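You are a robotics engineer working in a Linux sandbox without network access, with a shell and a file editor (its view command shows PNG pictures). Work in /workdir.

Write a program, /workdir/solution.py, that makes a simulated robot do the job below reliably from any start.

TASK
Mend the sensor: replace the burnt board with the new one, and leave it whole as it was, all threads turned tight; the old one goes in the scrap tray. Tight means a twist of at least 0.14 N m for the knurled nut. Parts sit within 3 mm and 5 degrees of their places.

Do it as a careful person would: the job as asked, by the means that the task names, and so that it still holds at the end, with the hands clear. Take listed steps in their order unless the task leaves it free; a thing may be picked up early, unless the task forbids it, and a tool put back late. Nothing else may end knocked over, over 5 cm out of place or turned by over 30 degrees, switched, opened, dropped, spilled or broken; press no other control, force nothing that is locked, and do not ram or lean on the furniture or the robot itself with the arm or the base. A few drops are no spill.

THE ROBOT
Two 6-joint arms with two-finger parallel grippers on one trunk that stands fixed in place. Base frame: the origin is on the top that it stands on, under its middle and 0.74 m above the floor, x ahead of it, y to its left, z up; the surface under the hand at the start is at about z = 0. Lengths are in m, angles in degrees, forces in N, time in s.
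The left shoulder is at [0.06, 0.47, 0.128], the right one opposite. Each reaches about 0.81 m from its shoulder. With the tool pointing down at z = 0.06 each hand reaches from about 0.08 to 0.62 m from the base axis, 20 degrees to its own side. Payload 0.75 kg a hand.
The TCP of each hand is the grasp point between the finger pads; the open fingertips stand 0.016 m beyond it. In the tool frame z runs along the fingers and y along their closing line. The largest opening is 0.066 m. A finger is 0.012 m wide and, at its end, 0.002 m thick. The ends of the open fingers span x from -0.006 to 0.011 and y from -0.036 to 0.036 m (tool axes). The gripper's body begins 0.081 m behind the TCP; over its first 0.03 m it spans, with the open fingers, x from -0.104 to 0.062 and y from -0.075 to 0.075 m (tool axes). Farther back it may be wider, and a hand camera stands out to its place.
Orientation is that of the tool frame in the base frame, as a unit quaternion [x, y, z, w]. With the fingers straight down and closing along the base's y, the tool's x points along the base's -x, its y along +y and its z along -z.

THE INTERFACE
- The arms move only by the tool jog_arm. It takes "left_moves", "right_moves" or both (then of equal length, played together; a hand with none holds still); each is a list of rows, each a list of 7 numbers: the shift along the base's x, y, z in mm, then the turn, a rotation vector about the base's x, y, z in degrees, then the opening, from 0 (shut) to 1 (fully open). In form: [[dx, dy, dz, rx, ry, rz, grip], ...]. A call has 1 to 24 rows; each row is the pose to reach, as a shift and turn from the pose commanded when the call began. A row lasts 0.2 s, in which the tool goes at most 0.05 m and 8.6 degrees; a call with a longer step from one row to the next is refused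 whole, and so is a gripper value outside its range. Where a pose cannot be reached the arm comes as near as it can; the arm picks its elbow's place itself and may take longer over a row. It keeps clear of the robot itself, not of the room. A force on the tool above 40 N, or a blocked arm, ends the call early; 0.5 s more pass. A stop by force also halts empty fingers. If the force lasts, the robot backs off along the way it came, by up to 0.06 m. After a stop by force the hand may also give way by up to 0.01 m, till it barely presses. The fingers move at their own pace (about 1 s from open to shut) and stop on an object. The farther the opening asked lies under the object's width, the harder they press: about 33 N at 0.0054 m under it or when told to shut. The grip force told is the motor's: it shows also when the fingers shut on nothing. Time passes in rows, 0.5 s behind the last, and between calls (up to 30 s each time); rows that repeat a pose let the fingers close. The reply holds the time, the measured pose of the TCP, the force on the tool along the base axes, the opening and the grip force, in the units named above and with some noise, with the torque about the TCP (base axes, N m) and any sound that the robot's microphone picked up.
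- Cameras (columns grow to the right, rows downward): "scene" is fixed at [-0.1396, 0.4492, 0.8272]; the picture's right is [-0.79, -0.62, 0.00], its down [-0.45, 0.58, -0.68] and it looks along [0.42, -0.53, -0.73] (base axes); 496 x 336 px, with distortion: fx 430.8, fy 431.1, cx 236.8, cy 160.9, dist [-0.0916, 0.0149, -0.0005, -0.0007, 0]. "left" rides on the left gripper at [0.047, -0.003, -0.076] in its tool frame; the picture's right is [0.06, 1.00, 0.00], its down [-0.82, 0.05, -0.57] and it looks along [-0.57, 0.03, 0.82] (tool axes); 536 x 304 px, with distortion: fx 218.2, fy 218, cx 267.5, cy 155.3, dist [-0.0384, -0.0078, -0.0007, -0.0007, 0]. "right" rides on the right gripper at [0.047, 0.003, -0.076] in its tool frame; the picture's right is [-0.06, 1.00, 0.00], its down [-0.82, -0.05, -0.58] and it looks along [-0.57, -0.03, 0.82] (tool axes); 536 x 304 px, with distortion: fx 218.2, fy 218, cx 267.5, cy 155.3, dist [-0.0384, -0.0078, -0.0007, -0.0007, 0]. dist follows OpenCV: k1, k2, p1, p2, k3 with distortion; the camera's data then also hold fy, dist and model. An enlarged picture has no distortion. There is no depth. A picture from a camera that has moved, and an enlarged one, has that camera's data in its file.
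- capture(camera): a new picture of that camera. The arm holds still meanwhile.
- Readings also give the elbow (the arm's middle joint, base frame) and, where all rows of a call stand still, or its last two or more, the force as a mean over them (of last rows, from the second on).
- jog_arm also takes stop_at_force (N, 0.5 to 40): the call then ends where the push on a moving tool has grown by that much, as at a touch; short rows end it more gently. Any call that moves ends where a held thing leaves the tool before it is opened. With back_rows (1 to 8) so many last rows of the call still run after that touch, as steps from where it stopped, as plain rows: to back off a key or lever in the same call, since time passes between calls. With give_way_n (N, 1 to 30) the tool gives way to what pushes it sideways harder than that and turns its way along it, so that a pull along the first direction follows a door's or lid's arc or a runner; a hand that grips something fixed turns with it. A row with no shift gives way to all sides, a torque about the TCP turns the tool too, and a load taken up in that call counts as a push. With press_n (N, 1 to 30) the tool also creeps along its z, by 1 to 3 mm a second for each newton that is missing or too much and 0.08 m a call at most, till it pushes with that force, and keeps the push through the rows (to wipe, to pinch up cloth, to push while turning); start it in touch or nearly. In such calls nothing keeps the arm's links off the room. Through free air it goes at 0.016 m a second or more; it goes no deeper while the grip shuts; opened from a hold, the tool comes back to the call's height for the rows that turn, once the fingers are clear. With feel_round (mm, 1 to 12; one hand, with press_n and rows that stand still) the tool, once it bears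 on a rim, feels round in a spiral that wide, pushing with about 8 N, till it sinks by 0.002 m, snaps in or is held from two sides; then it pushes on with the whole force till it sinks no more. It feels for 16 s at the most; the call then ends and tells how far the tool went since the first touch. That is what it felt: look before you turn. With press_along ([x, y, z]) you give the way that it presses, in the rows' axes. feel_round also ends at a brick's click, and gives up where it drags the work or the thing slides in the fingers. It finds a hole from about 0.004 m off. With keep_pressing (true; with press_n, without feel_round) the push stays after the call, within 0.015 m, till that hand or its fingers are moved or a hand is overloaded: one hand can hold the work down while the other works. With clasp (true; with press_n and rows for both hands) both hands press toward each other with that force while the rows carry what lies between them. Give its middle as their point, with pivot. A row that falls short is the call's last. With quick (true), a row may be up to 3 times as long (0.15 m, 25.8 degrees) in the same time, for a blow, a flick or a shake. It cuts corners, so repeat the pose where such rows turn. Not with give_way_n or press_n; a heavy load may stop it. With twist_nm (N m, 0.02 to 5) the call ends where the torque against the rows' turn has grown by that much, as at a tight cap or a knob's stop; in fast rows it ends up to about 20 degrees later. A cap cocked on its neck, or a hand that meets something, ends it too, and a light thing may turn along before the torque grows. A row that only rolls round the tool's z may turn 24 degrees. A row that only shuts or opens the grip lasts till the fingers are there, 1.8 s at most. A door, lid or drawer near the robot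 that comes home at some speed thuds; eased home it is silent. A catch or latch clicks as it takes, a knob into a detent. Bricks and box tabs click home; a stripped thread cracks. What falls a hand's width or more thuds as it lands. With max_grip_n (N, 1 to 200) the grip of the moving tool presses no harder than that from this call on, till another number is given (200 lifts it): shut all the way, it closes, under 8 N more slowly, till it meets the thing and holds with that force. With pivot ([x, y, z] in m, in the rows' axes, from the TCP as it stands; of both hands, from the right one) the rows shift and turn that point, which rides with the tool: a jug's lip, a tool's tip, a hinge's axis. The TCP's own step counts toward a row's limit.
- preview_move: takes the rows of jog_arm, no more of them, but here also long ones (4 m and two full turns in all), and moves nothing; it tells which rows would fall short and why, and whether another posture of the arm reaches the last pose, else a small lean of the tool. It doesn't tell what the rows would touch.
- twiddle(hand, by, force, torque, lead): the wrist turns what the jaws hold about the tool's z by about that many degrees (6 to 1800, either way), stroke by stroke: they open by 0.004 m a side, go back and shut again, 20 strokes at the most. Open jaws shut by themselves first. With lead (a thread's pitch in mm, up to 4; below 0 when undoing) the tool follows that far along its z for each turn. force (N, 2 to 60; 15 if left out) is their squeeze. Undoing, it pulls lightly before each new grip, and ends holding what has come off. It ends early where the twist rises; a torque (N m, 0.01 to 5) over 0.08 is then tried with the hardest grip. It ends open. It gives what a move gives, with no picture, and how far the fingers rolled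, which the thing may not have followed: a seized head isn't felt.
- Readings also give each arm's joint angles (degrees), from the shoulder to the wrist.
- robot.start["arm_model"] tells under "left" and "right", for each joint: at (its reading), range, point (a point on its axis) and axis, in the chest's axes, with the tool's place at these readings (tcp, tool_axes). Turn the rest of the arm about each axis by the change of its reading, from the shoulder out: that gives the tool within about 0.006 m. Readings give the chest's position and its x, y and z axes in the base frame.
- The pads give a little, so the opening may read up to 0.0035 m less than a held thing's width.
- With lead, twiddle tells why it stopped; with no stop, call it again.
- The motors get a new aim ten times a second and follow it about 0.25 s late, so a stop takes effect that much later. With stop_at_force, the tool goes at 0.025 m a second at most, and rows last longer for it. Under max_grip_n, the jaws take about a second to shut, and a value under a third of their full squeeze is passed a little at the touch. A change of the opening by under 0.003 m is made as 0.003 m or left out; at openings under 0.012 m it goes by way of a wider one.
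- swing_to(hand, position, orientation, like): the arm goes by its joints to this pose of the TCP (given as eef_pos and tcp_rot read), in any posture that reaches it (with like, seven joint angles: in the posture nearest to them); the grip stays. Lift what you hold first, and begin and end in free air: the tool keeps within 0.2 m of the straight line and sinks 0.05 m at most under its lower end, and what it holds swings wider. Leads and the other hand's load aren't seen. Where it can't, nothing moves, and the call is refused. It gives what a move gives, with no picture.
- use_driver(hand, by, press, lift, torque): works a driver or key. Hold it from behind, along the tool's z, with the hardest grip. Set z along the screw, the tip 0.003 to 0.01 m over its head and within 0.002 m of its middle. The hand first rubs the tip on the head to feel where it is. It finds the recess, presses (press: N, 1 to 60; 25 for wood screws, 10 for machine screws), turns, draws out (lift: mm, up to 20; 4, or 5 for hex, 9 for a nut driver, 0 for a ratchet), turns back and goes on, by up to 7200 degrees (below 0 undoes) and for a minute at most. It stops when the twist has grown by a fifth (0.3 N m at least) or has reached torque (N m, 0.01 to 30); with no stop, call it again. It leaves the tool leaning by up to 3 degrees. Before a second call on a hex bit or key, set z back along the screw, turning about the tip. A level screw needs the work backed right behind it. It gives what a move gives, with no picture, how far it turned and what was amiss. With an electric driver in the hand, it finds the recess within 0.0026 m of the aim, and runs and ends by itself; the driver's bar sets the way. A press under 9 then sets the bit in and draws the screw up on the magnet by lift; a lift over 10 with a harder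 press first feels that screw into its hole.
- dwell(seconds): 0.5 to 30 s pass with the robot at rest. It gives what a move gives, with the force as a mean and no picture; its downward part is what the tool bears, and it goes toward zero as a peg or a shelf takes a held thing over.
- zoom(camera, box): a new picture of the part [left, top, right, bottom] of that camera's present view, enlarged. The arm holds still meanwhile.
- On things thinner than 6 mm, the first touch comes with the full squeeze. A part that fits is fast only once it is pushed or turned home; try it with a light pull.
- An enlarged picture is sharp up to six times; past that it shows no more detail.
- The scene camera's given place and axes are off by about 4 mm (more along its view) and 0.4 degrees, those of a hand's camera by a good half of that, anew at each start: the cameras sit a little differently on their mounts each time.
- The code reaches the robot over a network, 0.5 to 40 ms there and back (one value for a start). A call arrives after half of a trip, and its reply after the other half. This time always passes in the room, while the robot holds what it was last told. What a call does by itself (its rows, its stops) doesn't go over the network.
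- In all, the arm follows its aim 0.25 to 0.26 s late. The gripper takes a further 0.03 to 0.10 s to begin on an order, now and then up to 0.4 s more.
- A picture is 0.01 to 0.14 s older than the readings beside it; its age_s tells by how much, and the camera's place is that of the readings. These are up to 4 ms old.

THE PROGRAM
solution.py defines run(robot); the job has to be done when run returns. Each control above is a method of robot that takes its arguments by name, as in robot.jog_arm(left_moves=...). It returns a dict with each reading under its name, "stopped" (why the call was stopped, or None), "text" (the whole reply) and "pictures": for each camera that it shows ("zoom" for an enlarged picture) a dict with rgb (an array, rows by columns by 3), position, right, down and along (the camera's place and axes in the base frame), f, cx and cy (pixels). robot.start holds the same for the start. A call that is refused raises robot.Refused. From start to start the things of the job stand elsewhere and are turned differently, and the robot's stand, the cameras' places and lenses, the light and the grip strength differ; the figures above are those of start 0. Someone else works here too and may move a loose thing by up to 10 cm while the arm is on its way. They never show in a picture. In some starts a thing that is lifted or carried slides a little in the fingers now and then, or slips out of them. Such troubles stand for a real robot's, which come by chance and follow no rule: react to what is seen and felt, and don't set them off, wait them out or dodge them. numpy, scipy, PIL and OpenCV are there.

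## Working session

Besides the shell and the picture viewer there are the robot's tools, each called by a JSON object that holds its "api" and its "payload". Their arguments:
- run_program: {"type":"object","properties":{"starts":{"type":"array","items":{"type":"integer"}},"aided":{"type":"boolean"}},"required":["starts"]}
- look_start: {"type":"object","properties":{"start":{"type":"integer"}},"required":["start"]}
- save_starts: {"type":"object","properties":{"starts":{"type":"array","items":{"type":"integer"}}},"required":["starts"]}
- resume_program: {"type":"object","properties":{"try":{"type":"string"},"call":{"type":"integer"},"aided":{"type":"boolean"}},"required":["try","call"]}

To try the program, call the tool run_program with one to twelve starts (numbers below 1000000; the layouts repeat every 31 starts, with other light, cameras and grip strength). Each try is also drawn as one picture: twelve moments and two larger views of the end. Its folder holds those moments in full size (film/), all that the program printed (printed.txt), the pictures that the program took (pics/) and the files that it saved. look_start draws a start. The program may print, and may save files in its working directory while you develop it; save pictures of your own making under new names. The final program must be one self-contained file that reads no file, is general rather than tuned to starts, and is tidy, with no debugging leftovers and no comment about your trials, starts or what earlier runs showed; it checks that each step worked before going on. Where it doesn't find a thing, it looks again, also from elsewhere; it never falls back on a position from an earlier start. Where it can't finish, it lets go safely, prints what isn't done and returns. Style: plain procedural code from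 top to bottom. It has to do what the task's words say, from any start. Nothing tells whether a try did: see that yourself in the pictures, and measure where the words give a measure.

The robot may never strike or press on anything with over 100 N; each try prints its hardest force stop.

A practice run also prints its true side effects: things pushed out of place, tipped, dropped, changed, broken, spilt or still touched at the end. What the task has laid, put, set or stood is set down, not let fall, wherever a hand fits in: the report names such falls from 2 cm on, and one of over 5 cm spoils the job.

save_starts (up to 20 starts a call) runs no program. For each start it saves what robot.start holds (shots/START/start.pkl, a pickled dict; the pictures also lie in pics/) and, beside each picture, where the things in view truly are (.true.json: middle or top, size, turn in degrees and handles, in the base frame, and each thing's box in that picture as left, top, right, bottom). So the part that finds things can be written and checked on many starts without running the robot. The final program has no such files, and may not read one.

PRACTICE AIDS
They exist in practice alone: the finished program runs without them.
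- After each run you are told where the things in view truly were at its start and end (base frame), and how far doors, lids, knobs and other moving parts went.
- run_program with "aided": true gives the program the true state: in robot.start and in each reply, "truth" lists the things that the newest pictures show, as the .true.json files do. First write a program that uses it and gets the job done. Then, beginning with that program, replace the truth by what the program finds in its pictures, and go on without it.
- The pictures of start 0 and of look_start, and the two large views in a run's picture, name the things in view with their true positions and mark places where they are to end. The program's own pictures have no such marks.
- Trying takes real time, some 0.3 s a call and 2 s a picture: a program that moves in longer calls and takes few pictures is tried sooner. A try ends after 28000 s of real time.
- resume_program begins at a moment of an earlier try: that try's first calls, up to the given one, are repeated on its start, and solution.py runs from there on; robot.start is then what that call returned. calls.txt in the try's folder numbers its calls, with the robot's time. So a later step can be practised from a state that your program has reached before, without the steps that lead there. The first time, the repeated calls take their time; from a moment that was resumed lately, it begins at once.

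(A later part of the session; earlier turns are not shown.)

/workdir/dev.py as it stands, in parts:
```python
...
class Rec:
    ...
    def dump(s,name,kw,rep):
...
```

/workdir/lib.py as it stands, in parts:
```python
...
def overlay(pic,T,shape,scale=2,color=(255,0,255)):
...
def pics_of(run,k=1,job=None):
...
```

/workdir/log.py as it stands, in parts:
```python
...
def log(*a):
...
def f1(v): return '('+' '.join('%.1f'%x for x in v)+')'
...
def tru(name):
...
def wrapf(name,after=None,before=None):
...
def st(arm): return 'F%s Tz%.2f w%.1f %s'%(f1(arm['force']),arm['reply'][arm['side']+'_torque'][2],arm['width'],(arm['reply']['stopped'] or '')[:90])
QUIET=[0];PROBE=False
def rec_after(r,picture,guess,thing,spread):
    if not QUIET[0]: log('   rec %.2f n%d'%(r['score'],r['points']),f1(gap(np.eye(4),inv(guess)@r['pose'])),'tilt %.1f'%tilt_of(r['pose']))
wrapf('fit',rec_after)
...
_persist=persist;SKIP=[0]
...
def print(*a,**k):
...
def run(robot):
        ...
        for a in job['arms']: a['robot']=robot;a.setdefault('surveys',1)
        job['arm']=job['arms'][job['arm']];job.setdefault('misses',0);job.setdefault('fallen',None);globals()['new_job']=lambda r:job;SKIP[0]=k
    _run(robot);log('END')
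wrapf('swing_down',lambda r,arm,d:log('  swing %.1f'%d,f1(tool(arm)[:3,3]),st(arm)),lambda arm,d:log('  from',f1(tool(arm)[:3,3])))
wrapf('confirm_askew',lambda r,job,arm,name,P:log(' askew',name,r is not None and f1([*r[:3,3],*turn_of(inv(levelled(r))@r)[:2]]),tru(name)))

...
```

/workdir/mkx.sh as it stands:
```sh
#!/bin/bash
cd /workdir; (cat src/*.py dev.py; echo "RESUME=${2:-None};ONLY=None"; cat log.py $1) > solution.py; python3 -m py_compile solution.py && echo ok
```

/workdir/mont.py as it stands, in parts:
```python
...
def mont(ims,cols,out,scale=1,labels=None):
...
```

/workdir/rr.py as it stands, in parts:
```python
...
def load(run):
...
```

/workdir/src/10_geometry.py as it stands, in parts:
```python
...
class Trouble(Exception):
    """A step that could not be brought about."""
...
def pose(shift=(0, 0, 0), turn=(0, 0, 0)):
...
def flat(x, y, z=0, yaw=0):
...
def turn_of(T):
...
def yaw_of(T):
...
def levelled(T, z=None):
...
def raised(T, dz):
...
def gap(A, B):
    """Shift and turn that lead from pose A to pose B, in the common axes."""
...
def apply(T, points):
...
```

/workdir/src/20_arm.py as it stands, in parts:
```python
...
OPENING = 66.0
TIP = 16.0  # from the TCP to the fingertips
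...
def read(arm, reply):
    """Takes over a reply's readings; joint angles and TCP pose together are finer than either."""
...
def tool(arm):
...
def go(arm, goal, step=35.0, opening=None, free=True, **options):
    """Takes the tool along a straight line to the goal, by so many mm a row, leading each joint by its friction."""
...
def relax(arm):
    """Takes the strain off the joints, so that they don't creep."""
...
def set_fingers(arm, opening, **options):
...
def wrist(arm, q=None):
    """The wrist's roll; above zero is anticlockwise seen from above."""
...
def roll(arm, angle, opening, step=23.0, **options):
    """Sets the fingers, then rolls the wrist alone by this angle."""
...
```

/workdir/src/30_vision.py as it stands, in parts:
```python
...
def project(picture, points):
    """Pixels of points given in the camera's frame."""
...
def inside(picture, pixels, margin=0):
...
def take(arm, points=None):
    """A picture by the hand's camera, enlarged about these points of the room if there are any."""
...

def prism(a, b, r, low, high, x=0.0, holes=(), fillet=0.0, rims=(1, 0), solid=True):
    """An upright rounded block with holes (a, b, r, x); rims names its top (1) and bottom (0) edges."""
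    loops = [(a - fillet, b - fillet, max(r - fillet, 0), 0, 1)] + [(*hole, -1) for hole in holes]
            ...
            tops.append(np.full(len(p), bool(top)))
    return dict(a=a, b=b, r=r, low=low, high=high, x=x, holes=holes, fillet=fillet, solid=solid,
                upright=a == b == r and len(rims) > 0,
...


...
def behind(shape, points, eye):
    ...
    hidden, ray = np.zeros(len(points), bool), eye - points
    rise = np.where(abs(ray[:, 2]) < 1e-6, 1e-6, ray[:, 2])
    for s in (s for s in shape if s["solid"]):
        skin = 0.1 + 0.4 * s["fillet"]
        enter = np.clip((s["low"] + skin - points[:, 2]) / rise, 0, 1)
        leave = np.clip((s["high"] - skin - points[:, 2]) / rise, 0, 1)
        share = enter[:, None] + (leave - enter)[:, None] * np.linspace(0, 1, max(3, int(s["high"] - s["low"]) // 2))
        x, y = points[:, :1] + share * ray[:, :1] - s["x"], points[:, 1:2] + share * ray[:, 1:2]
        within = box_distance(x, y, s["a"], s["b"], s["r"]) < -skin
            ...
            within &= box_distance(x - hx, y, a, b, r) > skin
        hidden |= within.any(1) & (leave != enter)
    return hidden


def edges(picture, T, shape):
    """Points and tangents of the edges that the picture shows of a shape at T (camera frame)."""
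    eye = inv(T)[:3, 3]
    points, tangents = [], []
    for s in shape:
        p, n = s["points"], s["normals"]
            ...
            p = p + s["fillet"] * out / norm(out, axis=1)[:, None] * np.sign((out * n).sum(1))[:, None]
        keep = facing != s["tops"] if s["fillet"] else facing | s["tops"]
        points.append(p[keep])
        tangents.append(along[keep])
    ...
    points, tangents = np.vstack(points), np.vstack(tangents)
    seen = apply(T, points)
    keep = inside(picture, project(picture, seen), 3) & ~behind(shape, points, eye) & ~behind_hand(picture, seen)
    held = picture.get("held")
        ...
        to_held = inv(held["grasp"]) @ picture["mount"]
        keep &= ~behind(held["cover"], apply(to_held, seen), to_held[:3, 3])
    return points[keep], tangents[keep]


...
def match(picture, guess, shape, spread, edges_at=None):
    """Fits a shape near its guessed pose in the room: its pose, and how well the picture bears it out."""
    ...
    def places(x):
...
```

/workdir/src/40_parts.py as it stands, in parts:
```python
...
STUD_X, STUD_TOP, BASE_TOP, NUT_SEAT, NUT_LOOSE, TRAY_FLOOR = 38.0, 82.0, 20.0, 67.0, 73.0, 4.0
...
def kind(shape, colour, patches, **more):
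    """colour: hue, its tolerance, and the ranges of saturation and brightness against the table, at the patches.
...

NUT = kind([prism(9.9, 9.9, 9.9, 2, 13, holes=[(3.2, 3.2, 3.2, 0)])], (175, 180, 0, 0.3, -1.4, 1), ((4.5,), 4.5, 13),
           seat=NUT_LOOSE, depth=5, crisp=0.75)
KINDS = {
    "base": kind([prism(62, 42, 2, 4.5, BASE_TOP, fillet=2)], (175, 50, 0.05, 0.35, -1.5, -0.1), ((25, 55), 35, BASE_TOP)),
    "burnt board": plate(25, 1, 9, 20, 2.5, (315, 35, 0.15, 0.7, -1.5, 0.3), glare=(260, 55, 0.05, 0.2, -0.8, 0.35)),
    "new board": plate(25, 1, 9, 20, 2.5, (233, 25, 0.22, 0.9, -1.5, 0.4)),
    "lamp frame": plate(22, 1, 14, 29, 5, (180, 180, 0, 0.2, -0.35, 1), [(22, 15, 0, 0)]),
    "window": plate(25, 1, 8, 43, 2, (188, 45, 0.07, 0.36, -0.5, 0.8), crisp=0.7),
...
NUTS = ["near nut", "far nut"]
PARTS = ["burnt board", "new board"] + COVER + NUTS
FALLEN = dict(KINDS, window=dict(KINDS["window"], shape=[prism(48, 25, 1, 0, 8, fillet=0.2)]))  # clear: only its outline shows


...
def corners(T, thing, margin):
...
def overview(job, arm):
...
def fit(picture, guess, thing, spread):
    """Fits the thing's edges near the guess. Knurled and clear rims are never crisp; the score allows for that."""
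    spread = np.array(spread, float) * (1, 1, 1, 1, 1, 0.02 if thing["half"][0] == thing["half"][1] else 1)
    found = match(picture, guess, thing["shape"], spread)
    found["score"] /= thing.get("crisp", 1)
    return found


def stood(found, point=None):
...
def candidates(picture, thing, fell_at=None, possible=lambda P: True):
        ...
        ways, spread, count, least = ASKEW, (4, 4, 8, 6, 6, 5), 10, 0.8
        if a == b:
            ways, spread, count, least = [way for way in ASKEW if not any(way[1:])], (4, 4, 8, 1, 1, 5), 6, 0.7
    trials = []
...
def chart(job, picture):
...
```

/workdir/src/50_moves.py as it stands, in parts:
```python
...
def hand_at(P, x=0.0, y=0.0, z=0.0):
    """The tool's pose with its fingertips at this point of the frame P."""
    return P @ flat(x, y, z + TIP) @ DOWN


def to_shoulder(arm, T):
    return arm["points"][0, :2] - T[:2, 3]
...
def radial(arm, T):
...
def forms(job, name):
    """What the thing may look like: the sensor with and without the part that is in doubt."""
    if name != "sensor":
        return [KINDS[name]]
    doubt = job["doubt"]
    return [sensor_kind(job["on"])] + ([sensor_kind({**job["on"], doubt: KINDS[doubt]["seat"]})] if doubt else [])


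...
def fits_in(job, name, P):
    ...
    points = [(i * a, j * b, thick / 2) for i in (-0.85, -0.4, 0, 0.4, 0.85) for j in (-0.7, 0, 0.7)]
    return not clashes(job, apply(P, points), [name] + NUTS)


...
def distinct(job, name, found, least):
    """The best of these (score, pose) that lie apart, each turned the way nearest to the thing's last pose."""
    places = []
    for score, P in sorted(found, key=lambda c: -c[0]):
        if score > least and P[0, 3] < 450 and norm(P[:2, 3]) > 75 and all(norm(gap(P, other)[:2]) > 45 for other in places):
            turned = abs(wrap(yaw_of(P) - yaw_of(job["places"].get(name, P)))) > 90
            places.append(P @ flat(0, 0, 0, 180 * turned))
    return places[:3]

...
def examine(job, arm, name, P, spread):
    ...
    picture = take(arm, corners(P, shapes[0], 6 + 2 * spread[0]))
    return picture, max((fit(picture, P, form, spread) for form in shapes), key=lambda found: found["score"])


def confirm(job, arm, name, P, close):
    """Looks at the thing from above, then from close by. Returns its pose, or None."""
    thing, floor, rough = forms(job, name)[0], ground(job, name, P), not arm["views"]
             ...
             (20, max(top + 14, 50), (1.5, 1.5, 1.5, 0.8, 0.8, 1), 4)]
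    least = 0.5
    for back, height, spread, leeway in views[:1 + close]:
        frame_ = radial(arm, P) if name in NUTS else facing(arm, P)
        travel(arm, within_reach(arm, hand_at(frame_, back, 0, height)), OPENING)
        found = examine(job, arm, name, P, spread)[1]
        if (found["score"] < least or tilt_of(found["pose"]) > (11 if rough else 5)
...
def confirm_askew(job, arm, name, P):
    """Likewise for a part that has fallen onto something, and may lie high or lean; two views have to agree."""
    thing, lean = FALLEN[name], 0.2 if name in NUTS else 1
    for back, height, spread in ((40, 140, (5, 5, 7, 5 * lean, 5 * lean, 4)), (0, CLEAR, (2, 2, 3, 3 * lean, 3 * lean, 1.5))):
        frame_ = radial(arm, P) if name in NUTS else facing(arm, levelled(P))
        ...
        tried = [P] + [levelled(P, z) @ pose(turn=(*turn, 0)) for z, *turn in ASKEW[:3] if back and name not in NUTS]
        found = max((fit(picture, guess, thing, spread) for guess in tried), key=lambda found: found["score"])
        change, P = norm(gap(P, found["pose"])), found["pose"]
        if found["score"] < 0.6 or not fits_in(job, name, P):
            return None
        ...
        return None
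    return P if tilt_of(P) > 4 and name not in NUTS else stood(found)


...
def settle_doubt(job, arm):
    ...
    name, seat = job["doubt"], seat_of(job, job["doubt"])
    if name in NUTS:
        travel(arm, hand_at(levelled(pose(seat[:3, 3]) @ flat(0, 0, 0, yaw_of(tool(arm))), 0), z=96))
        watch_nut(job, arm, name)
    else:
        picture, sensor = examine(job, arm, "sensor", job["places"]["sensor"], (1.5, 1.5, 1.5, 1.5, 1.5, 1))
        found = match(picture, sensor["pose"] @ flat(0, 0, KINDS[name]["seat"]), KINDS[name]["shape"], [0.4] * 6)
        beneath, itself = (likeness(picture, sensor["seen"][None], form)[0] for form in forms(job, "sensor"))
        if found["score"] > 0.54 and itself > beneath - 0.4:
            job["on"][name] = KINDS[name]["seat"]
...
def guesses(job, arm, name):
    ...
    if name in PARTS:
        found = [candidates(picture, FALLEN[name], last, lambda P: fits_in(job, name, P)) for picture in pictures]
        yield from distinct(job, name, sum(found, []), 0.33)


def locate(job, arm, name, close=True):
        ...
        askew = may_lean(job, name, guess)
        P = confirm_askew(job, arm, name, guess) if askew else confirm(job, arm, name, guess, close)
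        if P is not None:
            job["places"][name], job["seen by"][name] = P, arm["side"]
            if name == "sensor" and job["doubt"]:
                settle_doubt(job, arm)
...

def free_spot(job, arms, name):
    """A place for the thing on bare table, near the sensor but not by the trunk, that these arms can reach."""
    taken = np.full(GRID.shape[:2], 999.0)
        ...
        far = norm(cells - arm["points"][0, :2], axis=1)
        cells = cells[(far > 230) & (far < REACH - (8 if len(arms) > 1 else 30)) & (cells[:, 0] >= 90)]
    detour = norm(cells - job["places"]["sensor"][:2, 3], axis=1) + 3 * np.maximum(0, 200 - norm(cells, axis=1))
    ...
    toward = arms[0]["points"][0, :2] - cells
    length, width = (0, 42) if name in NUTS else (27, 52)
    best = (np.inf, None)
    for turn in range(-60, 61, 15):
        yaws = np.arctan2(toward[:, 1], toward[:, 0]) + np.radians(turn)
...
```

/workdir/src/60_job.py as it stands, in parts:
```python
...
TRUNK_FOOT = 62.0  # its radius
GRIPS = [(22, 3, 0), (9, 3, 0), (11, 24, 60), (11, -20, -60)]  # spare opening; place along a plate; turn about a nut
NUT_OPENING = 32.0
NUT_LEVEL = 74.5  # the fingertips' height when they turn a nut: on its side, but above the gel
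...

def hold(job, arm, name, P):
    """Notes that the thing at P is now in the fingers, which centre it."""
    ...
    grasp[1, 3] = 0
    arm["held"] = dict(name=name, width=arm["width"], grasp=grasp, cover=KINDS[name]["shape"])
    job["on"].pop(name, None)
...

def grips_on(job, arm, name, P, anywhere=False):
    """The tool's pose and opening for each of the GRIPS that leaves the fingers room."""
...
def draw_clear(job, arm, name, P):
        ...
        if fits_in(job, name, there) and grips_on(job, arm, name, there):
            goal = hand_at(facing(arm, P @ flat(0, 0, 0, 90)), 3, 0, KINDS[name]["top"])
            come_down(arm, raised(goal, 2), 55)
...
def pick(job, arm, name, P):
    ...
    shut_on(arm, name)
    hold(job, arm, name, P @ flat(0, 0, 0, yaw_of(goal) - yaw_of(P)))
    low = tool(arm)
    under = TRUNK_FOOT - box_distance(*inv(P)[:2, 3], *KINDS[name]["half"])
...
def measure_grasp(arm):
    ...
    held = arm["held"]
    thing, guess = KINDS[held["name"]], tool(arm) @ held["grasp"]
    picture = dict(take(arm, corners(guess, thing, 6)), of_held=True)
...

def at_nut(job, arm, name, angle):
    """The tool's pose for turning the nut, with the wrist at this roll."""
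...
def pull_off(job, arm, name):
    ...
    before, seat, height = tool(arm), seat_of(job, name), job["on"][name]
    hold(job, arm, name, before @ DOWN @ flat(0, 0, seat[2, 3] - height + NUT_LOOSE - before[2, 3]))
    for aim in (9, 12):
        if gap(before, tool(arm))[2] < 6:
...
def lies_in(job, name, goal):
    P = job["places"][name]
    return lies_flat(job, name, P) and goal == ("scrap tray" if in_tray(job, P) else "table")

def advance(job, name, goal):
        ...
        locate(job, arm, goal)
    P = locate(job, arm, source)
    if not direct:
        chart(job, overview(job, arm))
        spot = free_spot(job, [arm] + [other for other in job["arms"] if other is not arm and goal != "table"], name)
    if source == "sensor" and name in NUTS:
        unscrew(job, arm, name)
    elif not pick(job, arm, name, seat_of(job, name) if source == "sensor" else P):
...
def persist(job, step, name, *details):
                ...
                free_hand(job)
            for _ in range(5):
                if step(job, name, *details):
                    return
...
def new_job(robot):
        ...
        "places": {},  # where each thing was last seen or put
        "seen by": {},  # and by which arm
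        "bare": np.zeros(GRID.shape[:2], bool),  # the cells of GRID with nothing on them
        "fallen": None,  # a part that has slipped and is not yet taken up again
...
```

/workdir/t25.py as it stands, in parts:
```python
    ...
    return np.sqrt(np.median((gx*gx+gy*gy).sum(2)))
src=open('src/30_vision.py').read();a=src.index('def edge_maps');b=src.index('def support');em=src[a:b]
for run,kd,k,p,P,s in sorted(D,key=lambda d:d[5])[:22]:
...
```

```bash
cd /workdir && cp -r src old/src_040 && grep -n "solid" src/*.py | cut -c1-140; python3 - <<'EOF'
def sub(f,a,b):
    s=open(f).read();assert s.count(a)==1,(f,a,s.count(a));open(f,'w').write(s.replace(a,b))
V,P,M,J='src/30_vision.py','src/40_parts.py','src/50_moves.py','src/60_job.py'
# ---- vision
sub(V,'''rims=(1, 0), solid=True):
    """An upright rounded block with holes (a, b, r, x); rims names its top (1) and bottom (0) edges."""''','''rims=(1, 0), lay=np.eye(4)):
    """A rounded block with holes (a, b, r, x), upright in the frame lay; rims names its top (1) and bottom (0)."""''')
sub(V,'fillet=fillet, solid=solid,','fillet=fillet, lay=lay,')
sub(V,'''    rise = np.where(abs(ray[:, 2]) < 1e-6, 1e-6, ray[:, 2])
    for s in (s for s in shape if s["solid"]):
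        skin = 0.1 + 0.4 * s["fillet"]
        enter = np.clip((s["low"] + skin - points[:, 2]) / rise, 0, 1)
        leave = np.clip((s["high"] - skin - points[:, 2]) / rise, 0, 1)
        share = enter[:, None] + (leave - enter)[:, None] * np.linspace(0, 1, max(3, int(s["high"] - s["low"]) // 2))
''','''    ray = np.where(abs(ray) < 1e-6, 1e-6, ray)
    for s in shape:
        skin = 0.1 + 0.4 * s["fillet"]
        box = np.array([(s["x"] - s["a"], -s["b"], s["low"] + skin), (s["x"] + s["a"], s["b"], s["high"] - skin)])
        walls = (box[:, None] - points) / ray
        enter, leave = walls.min(0).max(1).clip(0, 1), walls.max(0).min(1).clip(0, 1)
        share = enter[:, None] + (leave - enter)[:, None] * np.linspace(0, 1, 6)
''')
sub(V,'(leave != enter)','(leave > enter)')
sub(V,'''    eye = inv(T)[:3, 3]
    points, tangents = [], []
''','''    lay = shape[0]["lay"]
    eye = inv(T @ lay)[:3, 3]
    points, tangents = [], []
''')
sub(V,'''        keep = facing != s["tops"] if s["fillet"] else facing | s["tops"]
''','''        face_on = np.where(s["tops"], eye[2] > s["high"], eye[2] < s["low"])
        keep = facing != face_on if s["fillet"] else facing | face_on
''')
sub(V,'''    seen = apply(T, points)
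    keep = inside(picture, project(picture, seen), 3)''','''    seen = apply(T @ lay, points)
    keep = inside(picture, project(picture, seen), 3)''')
sub(V,'held["cover"]','held["form"]["shape"]')
sub(V,'''    return points[keep], tangents[keep]
''','''    return apply(lay, points[keep]), tangents[keep] @ lay[:3, :3].T
''')
# ---- parts
sub(P,'''NUT = kind([prism(9.9, 9.9, 9.9, 2, 13, holes=[(3.2, 3.2, 3.2, 0)])], (175, 180, 0, 0.3, -1.4, 1), ((4.5,), 4.5, 13),
           seat=NUT_LOOSE, depth=5, crisp=0.75)
''','''def nut(tipped, middle, **more):
    """The nut with its top tipped toward x by this angle, and the middle of its knurled body at this height."""
    lay, bore = pose((0, 0, middle), (0, tipped, 0)) @ flat(0, 0, -7.5), [(3.2, 3.2, 3.2, 0)]
    shape = [prism(9.9, 9.9, 9.9, 2, 13, holes=bore, lay=lay)]
    if tipped:
        shape.append(prism(6.5, 6.5, 6.5, 0, 2, holes=bore, lay=lay))
    return kind(shape, (175, 180, 0, 0.3, -1.4, 1), ((4.5,), 4.5, 13), seat=NUT_LOOSE, depth=3, crisp=0.75,
                tipped=tipped, middle=middle) | more


NUT = nut(0, 7.5)
NUT_FORMS = [NUT, nut(180, 5.5), nut(90, 9.9, half=(5.5, 9.9), top=10, turns=range(0, 360, 45))]
''')
sub(P,'''FALLEN = dict(KINDS, window=dict(KINDS["window"], shape=[prism(48, 25, 1, 0, 8, fillet=0.2)]))  # clear: only its outline shows
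''','''FALLEN = {name: NUT_FORMS if name in NUTS else [KINDS[name]] for name in PARTS}
FALLEN["window"] = [dict(KINDS["window"], shape=[prism(48, 25, 1, 0, 8, fillet=0.2)])]  # only its outline shows
''')
sub(P,'''    spread = np.array(spread, float) * (1, 1, 1, 1, 1, 0.02 if thing["half"][0] == thing["half"][1] else 1)
    found = match(picture, guess, thing["shape"], spread)
    found["score"] /= thing.get("crisp", 1)
    return found
''','''    turn = {0: 0.05, 90: 15, 180: 0.05}.get(thing.get("tipped"), spread[5])
    found = match(picture, guess, thing["shape"], (*spread[:5], turn))
    return dict(found, score=found["score"] / thing.get("crisp", 1), form=thing)


def best_fit(picture, guesses, forms, spread):
    return max((fit(picture, guess @ flat(0, 0, 0, turn), form, spread)
                for guess in guesses for form in forms for turn in form.get("turns", [0])), key=lambda found: found["score"])
''')
sub(P,'''        if a == b:
            ways, spread''','''        if "tipped" in thing:
            ways, spread''')
# ---- moves
sub(M,'''    if name != "sensor":
        return [KINDS[name]]
''','''    if name != "sensor":
        return NUT_FORMS if name in NUTS else [KINDS[name]]
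''')
sub(M,'''    return not clashes(job, apply(P, points), [name] + NUTS)
''','''    return not clashes(job, apply(P, points), [name] if name in NUTS else [name] + NUTS)


def room_for_fingers(job, T, opening, name):
    points = [(x, side * (opening / 2 + 2 + 0.45 * up), TIP - up) for x in (-5, 12) for side in (1, -1) for up in (0, 8, 15)]
    return not clashes(job, apply(T, points), [name])
''')
sub(M,'''    places = []
    for score, P in sorted(found, key=lambda c: -c[0]):
        if score > least and P[0, 3] < 450 and norm(P[:2, 3]) > 75 and all(norm(gap(P, other)[:2]) > 45 for other in places):
''','''    places, (apart, count) = [], (15, 5) if name in NUTS else (45, 3)
    for score, P in sorted(found, key=lambda c: -c[0]):
        if score > least and P[0, 3] < 450 and norm(P[:2, 3]) > 75 and all(norm(gap(P, Q)[:2]) > apart for Q in places):
''')
sub(M,'return places[:3]','return places[:count]')
sub(M,'''    return picture, max((fit(picture, P, form, spread) for form in shapes), key=lambda found: found["score"])
''','''    return picture, best_fit(picture, [P], shapes, spread)
''')
sub(M,'''Returns its pose, or None."""''','''Returns its pose and form, or None."""''')
sub(M,'''        frame_ = radial(arm, P) if name in NUTS else facing(arm, P)
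        travel(arm, within_reach(arm, hand_at(frame_, back, 0, height)), OPENING)
''','''        view = within_reach(arm, hand_at(radial(arm, P) if name in NUTS else facing(arm, P), back, 0, height))
        if name in PARTS and not all(room_for_fingers(job, view, OPENING + spare, name) for spare in (-10, 10)):
            view = raised(view, CLEAR - height)
        travel(arm, view, OPENING)
''')
sub(M,'''    return P


def confirm_askew''','''    return P, found["form"]


def confirm_askew''')
sub(M,'''    thing, lean = FALLEN[name], 0.2 if name in NUTS else 1
''','''    thing, lean = KINDS[name], 0.2 if name in NUTS else 1
''')
sub(M,'''        found = max((fit(picture, guess, thing, spread) for guess in tried), key=lambda found: found["score"])
        change, P = norm(gap(P, found["pose"])), found["pose"]
''','''        found = best_fit(picture, tried, FALLEN[name], spread)
        change, P = norm(gap(P, found["pose"])[:3 if name in NUTS else 6]), found["pose"]
''')
sub(M,'''name not in NUTS else stood(found)
''','''name not in NUTS else stood(found), found["form"]
''')
sub(M,'''        found = [candidates(picture, FALLEN[name], last, lambda P: fits_in(job, name, P)) for picture in pictures]
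        yield from distinct(job, name, sum(found, []), 0.33)
''','''        found = [c for picture in pictures for form in FALLEN[name]
                 for c in candidates(picture, form, last, lambda P: fits_in(job, name, P))]
        yield from distinct(job, name, found, 0.33)
''')
sub(M,'''        P = confirm_askew(job, arm, name, guess) if askew else confirm(job, arm, name, guess, close)
        if P is not None:
            job["places"][name], job["seen by"][name] = P, arm["side"]
''','''        result = confirm_askew(job, arm, name, guess) if askew else confirm(job, arm, name, guess, close)
        if result:
            job["places"][name], job["form"][name] = result
            job["seen by"][name] = arm["side"]
''')
sub(M,'''def free_spot(job, arms, name):
    """A place for the thing on bare table, near the sensor but not by the trunk, that these arms can reach."""''',
'''def free_spot(job, arms, name, roomy=False):
    """A place for the thing on bare table, near the sensor but not by the trunk, that these arms can reach.
    A roomy one also has room for a hand that leans there."""''')
sub(M,'''cells[(far > 230) & (far < REACH - (8 if len(arms) > 1 else 30)) & (cells[:, 0] >= 90)]''',
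 '''cells[(far > (330 if roomy else 230)) & (far < REACH - (70 if roomy else 8 if len(arms) > 1 else 30))
                      & (cells[:, 0] >= 90)]''')
sub(M,'''    length, width = (0, 42) if name in NUTS else (27, 52)
''','''    length, width = (50, 80) if roomy else (0, 42) if name in NUTS else (27, 52)
''')
sub(M,'for turn in range(-60, 61, 15):','for turn in (-30, 30) if roomy else range(-60, 61, 15):')
# ---- job
sub(J,'''GRIPS = [(22, 3, 0), (9, 3, 0), (11, 24, 60), (11, -20, -60)]  # spare opening; place along a plate; turn about a nut
''','''GRIPS = [(22, 0, 0), (9, 0, 0), (11, 22, 60), (11, -22, -60)]  # spare opening; place along a plate; turn about a nut
PAD = 2.0  # the middle of the finger pads on the tool's x
LEAN = 38.0  # of the hand when it turns a nut over
''')
sub(J,'''def hold(job, arm, name, P):''','''def hold(job, arm, name, P, form):''')
sub(J,'grasp=grasp, cover=KINDS[name]["shape"])','grasp=grasp, form=form)')
sub(J,'''        if name in NUTS:
            goal = hand_at(P @ flat(0, 0, 0, yaw_of(radial(arm, P)) - yaw_of(P) + turn), 3, 0, thing["depth"])
        else:
            goal = hand_at(facing(arm, P), along, 0, thing["depth"])
        opening = min(OPENING, 2 * thing["half"][1] + spare)
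        fingers = [(x, side * (opening / 2 + 2 + 0.45 * up), TIP - up) for x in (-5, 12) for side in (1, -1) for up in (0, 8, 15)]
        if off_trunk(goal) and (anywhere or not clashes(job, apply(goal, fingers), [name])):
''','''        if name in NUTS and tipped(job, name) != 90:
            goal = hand_at(P @ flat(0, 0, 0, yaw_of(radial(arm, P)) - yaw_of(P) + turn), -PAD, 0, thing["depth"])
        else:
            goal = hand_at(facing(arm, P), (0 if name in NUTS else along) - PAD, 0, thing["depth"])
        opening = min(OPENING, 2 * thing["half"][1] + spare)
        if off_trunk(goal) and (anywhere or room_for_fingers(job, goal, opening, name)):
''')
sub(J,'''def grips_on(''','''def tipped(job, name):
    """By how much a nut was last seen to have fallen over."""
    return job["form"].get(name, NUT).get("tipped", 0)


def grips_on(''')
sub(J,'P @ flat(0, 0, 0, 90)), 3, 0,','P @ flat(0, 0, 0, 90)), -PAD, 0,')
sub(J,'''    hold(job, arm, name, P @ flat(0, 0, 0, yaw_of(goal) - yaw_of(P)))
''','''    turn = 0 if tipped(job, name) == 90 else yaw_of(goal) - yaw_of(P)
    hold(job, arm, name, P @ flat(0, 0, 0, turn), job["form"][name] if name in NUTS else KINDS[name])
''')
sub(J,'''thing, guess = KINDS[held["name"]], tool(arm)''','''thing, guess = held["form"], tool(arm)''')
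sub(J,'''NUT_LOOSE - before[2, 3]))
''','''NUT_LOOSE - before[2, 3]), NUT)
''')
sub(J,'''def at_nut(job''','''def turn_over(job, arm, name, P):
    """Gives a nut that has fallen over a quarter turn toward upright: in the open, a leaning hand rolls it half round."""
    chart(job, overview(job, arm))
    spot = free_spot(job, [arm], name, roomy=True) @ flat(-45, 0)
    pick(job, arm, name, P)
    set_down(job, arm, spot)
    form = job["form"][name]
    for _ in range(2):
        middle = spot @ flat(0, 0, form["middle"])
        goal = hand_at(middle @ pose(turn=(0, LEAN, 0)), -PAD, 0, -2)
        go(arm, goal @ flat(0, 0, -30), opening=42)
        found = fit(take(arm, corners(spot, form, 12)), spot, form, (3, 3, 2, 1.5, 1.5, 1))
        if found["score"] < 0.5:
            raise Trouble("the %s is not where it was set down" % name)
        spot = flat(*stood(found)[:3, 3], yaw_of(spot))
    come_down(arm, goal, 42)
    shut_on(arm, name)
    middle = inv(tool(arm)) @ middle
    go(arm, raised(tool(arm), 50), 10)
    roll(arm, -np.copysign(180, wrist(arm)), 0)
    for above in (10, 0):
        go(arm, raised(tool(arm), spot[2, 3] + 9 + above - (tool(arm) @ middle)[2, 3]), 4 + above, free=above > 0)
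    relax(arm)
    set_fingers(arm, NUT_OPENING)
    go(arm, raised(tool(arm), CLEAR), 15)


def at_nut(job''')
sub(J,'''    return lies_flat(job, name, P) and goal ==''','''    return lies_flat(job, name, P) and not tipped(job, name) and goal ==''')
sub(J,'''    P = locate(job, arm, source)
    if not direct:
''','''    P = locate(job, arm, source)
    if source == name and tipped(job, name):
        turn_over(job, arm, name, P)
        return False
    if not direct:
''')
sub(J,'''        "seen by": {},  # and by which arm
''','''        "form": {},  # how it looked then
        "seen by": {},  # and to which arm
''')
sub(J,'for _ in range(5):\n                if step','for _ in range(8):\n                if step')
sub('log.py','''r is not None and f1([*r[:3,3],*turn_of(inv(levelled(r))@r)[:2]])''','''r and f1([*r[0][:3,3],*turn_of(inv(levelled(r[0]))@r[0])[:2]])''')
sub('log.py','''lambda r,job,arms,name:log(' spot\'''','''lambda r,job,arms,name,**k:log(' spot\'''')
sub('log.py','''job.setdefault('misses',0);''','''job.setdefault('misses',0);job.setdefault('form',{});''')
sub('log.py','''    if not QUIET[0]: log('   rec %.2f n%d'%(r['score'],r['points']),''','''    if not QUIET[0] and not QUIET[1]: log('   rec %.2f n%d'%(r['score'],r['points']),''')
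sub('log.py','QUIET=[0];','QUIET=[0,0];')
open('log.py','a').write('''
def bf_on(picture,guesses,forms,spread): QUIET[1]=len(forms)>2
def bf_off(r,picture,guesses,forms,spread):
    if QUIET[1]: QUIET[1]=0;log('   nutfit',r['form']['tipped'],end='') if 0 else log('   rec %.2f n%d'%(r['score'],r['points']),f1(r['pose'][:3,3]-guesses[0][:3,3]),'yaw %.0f'%yaw_of(r['pose']),'tipped',r['form']['tipped'])
wrapf('best_fit',bf_off,bf_on)
wrapf('turn_over',lambda r,job,arm,name,P:log(' turned over',name))
''')
EOF
time python3 t27.py
```

```text
src/30_vision.py:82:def prism(a, b, r, low, high, x=0.0, holes=(), fillet=0.0, rims=(1, 0), solid=True):
src/30_vision.py:92:    return dict(a=a, b=b, r=r, low=low, high=high, x=x, holes=holes, fillet=fillet, solid=solid,
src/30_vision.py:106:    for s in (s for s in shape if s["solid"]):
('bezel', False) 51 [ 0.78  0.25 -1.    0.    1.  ] [ 0.8   0.42 -1.    0.    1.  ] [ 0.84  0.5  -1.    0.    1.  ]
('bezel', True) 47 [0.79 0.74 1.   1.   1.  ] [0.83 0.76 1.   1.   1.  ] [0.85 0.79 1.   1.   1.  ]
('burnt board', True) 28 [ 0.71  0.68 -0.25  0.75  1.  ] [0.76 0.78 0.   1.   1.  ] [0.81 0.82 0.   1.   1.  ]
('gel carrier', False) 48 [ 0.73  0.33 -1.    0.    1.  ] [ 0.78  0.46 -1.    0.    1.  ] [ 0.84  0.59 -1.    0.    1.  ]
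('gel carrier', True) 51 [0.78 0.71 1.   1.   1.  ] [0.8  0.76 1.   1.   1.  ] [0.84 0.78 1.   1.   1.  ]
('lamp frame', False) 63 [ 0.7   0.21 -1.    0.    1.  ] [ 0.76  0.34 -1.    0.    1.  ] [ 0.81  0.49 -0.12  0.62  1.  ]
('lamp frame', True) 55 [0.77 0.79 1.   1.   1.  ] [0.81 0.84 1.   1.   1.  ] [0.84 0.86 1.   1.   1.  ]
('new board', False) 10 [ 0.69  0.02 -1.    0.    1.  ] [ 0.78  0.04 -1.    0.    1.  ] [ 0.8   0.06 -1.    0.    1.  ]
('new board', True) 35 [ 0.7   0.63 -0.25  0.75  1.  ] [0.76 0.75 0.   1.   1.  ] [0.81 0.8  0.   1.   1.  ]
('window', False) 55 [ 0.77  0.14 -0.75  0.25  1.  ] [ 0.81  0.38 -0.25  0.75  1.  ] [ 0.84  0.45 -0.12  0.88  1.  ]
('window', True) 48 [0.73 0.64 0.   1.   1.  ] [0.78 0.72 0.44 1.   1.  ] [0.84 0.81 1.   1.   1.  ]
real	1m26.332s
user	1m24.830s
sys	0m1.458s
```

```bash
cd /workdir && cat > t28.py <<'EOF'
from lib import *
import re,sys
out=[]
for d in sorted(glob.glob('runs/03[67]_*')+glob.glob('runs/040_*')):
    run=d.split('/')[1];L=open(d+'/log.txt').read().split('\n');want=[]
    for i,l in enumerate(L):
        m=re.match(r'\[(\d+) \d+\]  located \w+ \w+ nut \(([-\d. ]+)\)',l)
        if m: want.append((int(m[1]),flat(*map(float,m[2].split()))))
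    job,pics=pics_of(run,max(int(f.split('job')[1].split('_')[0]) for f in glob.glob(d+'/job*')))
    for k,P in want:
        if k in pics: p=pics[k];p.pop('truth');out.append((run,k,p,P))
    if run=='040_start626':
        for k in (899,902): p=pics[k];p.pop('truth');out.append((run,k,p,flat(123,-55,67)))
pickle.dump(out,open('tmp/nuts.pkl','wb'));print(len(out))
EOF
python3 t28.py; cat > t29.py <<'EOF'
from lib import *
import time
D=pickle.load(open('tmp/nuts.pkl','rb'));rows=[];t=time.time()
for run,k,p,P in D:
    s=[best_fit(p,[P@flat(2,-2,0)],[f],(6,6,2.5,1.2,1.2,4))['score'] for f in NUT_FORMS];rows.append((s[0]-max(s[1:]),run,k,np.round(s,2)));p.pop('maps',None)
for r in sorted(rows,key=lambda r:r[0])[:16]: print('%.2f'%r[0],*r[1:])
a=np.array([r[3] for r in rows]);print(np.percentile(a,[0,5,50,95,100],axis=0),(time.time()-t)/len(D))
EOF
python3 t29.py
```

```text
151
-0.45 040_start626 899 [0.46 0.42 0.91]
-0.30 040_start626 902 [0.46 0.44 0.75]
-0.05 040_start626 810 [0.81 0.86 0.53]
0.11 036_start24 274 [0.63 0.53 0.32]
0.12 036_start19 155 [0.59 0.47 0.28]
0.12 040_start632 267 [0.66 0.54 0.25]
0.13 037_start310 253 [0.62 0.48 0.25]
0.13 036_start24 776 [0.62 0.48 0.25]
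0.14 037_start319 265 [0.72 0.58 0.34]
0.14 040_start632 765 [0.58 0.44 0.24]
0.14 040_start632 155 [0.72 0.58 0.35]
0.14 037_start319 769 [0.59 0.45 0.23]
0.14 037_start339 304 [0.72 0.58 0.35]
0.15 037_start326 286 [0.8  0.65 0.47]
0.15 037_start313 168 [0.78 0.63 0.41]
0.15 036_start1 303 [0.67 0.52 0.4 ]
[[0.46 0.38 0.18]
 [0.6  0.45 0.25]
 [0.85 0.62 0.42]
 [0.95 0.73 0.53]
 [1.01 0.86 0.91]] 0.6310571013696936
```

```bash
cd /workdir && cat > t30.py <<'EOF'
from lib import *
D={(r,k):(p,P) for r,k,p,P in pickle.load(open('tmp/nuts.pkl','rb'))}
for key,form in ((('040_start626',810),NUT_FORMS[1]),(('040_start626',899),NUT_FORMS[2]),(('040_start626',902),NUT_FORMS[2])):
    p,P=D[key];row=[]
    for r in (5.5,6,6.5,7,7.5):
        lay=form['shape'][0]['lay'];f=dict(form,shape=[form['shape'][0],prism(r,r,r,0,2,holes=[(3.2,3.2,3.2,0)],lay=lay)])
        row.append(round(best_fit(p,[P],[f],(4,4,2.5,1.2,1.2,4))['score'],2))
    print(key,row)
ims=[]
for key in [('040_start626',810),('040_start626',899),('040_start626',902),('036_start24',274),('036_start19',155),('040_start632',765)]:
    p,P=D[key];f=best_fit(p,[P],NUT_FORMS,(4,4,2.5,1.2,1.2,4));im=overlay(p,f['seen'],f['form']['shape'],3)
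    u,v=(project(p,apply(f['seen'],(0,0,8)))*3).astype(int);ims.append(im[max(0,v-170):v+170,max(0,u-200):u+200].copy())
mont([cv2.resize(i,(400,340)) for i in ims],3,'m.png',1,range(6))
EOF
python3 t30.py
```

```text
('040_start626', 810) [0.78, 0.83, 0.85, 0.8, 0.76]
('040_start626', 899) [0.89, 0.91, 0.9, 0.92, 0.88]
('040_start626', 902) [0.73, 0.73, 0.76, 0.77, 0.74]
```

View /workdir/m.png

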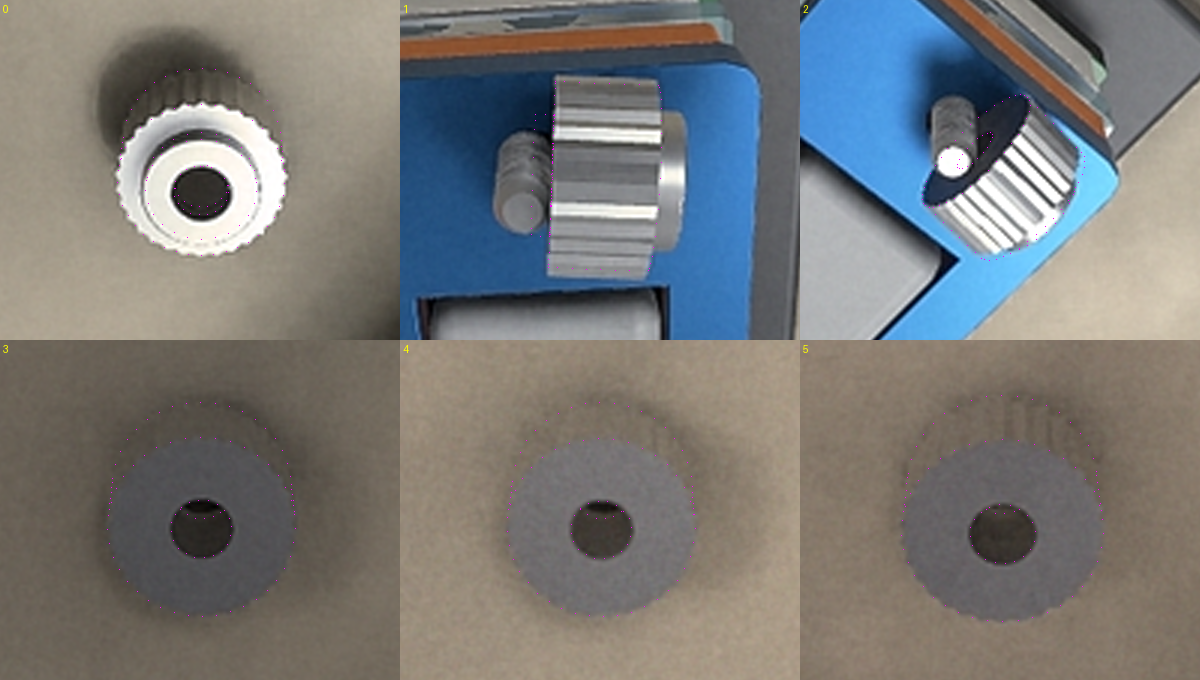

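```bash
cd /workdir && python3 - <<'EOF'
def sub(f,a,b):
    s=open(f).read();assert s.count(a)==1,(f,a,s.count(a));open(f,'w').write(s.replace(a,b))
V,P,M,J='src/30_vision.py','src/40_parts.py','src/50_moves.py','src/60_job.py'
sub(P,'nut(180, 5.5)','nut(180, 5.5, crisp=0.69)')
sub(M,'    least = 0.5\n','    least = 0.42 if name in NUTS else 0.5\n')
EOF
cat > tmp/e.py <<'EOF'
def mend(job):
    JOB.update(job);name='near nut';arm=arm_for(job,name)
    P=locate(job,arm,name);print(tipped(job,name),tru(name))
    turn_over(job,arm,name,P)
    look_round(job,arm,*job['places'][name][:2,3]);log('LOOKED',tru(name))
    P=locate(job,arm,name);print(tipped(job,name),tru(name))
    turn_over(job,arm,name,P@flat(0,0,0,180))
    P=locate(job,arm,name);print(tipped(job,name),tru(name))
    _persist(job,advance,name,'sensor');print(job['on'],tru(name))
EOF
ls runs/040_start634/job13* ; f=$(basename runs/040_start634/job13*); ./mkx.sh tmp/e.py "'040_start634/$f'"
```

```text
runs/040_start634/job13_580.pkl
ok
```

{"api": "resume_program", "payload": {"try": "040_start634", "call": 580, "aided": true}}

```text
start 634: the program ran to its end; ended at 955 s after 219 calls; force stops 0; side effects: none; picture: runs/041_start634/film.png
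truly, at the start (base frame, m): sensor base middle [0.135, -0.045, 0.041], turned -103.0 degrees; board middle [0.293, 0.282, 0.008], turned -94.0 degrees; lamp frame middle [0.135, -0.045, 0.036], turned -103.0 degrees; acrylic window middle [0.135, -0.045, 0.047], turned -103.0 degrees; gel carrier middle [0.135, -0.045, 0.06], turned -103.0 degrees; sensor bezel middle [0.135, -0.045, 0.063], turned -103.0 degrees; knurled nut middle [0.144, -0.008, 0.073], turned -103.0 degrees; knurled nut middle [0.127, -0.082, 0.073], turned -103.0 degrees; burnt board middle [0.135, -0.045, 0.028], turned -103.0 degrees; scrap top [0.296, -0.206, 0.004], turned -107.0 degrees; touch sensor leaflet middle [0.518, 0.016, 0.133], turned -97.0 degrees; scrap tray middle [0.296, -0.206, 0.013], turned -107.0 degrees
truly, at the end (base frame, m): sensor base middle [0.135, -0.045, 0.041], turned -103.0 degrees; board middle [0.135, -0.044, 0.028], turned -103.0 degrees; lamp frame middle [0.136, -0.045, 0.036], turned -103.0 degrees; acrylic window middle [0.136, -0.045, 0.047], turned -103.0 degrees; gel carrier middle [0.136, -0.045, 0.061], turned -103.0 degrees; sensor bezel middle [0.135, -0.044, 0.063], turned -103.0 degrees; knurled nut middle [0.144, -0.008, 0.079], turned -145.0 degrees; knurled nut middle [0.245, -0.019, 0.007], turned -137.0 degrees; burnt board middle [0.295, -0.206, 0.012], turned -107.0 degrees; scrap top [0.296, -0.206, 0.004], turned -107.0 degrees; backdrop cloth middle [0.324, 0.508, 0.02], its own corners [[0.223, 0.583, 0.005], [0.269, 0.487, 0.001], [0.374, 0.417, 0.001], [0.364, 0.628, 0.001]], 28% lying open; scrap tray middle [0.296, -0.206, 0.013], turned -107.0 degrees
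0 [(227, -70, 0, -137.0, 0), (245, -19, 0, -137.0, 0)]
90 [(415, -326, -4, -41.0, 90), (245, -19, 0, -137.0, 0)]
180 [(430, -300, 0, -106.0, 180), (245, -19, 0, -137.0, 0)]
{'new board': 20, 'lamp frame': 29, 'window': 43, 'gel carrier': 51, 'bezel': 59, 'near nut': np.float64(71.14541726283878)} [(144, -8, 73, -145.0, 0), (245, -19, 0, -137.0, 0)]
The sensor is mended, both nuts are tight and the burnt board is in the scrap tray.
```

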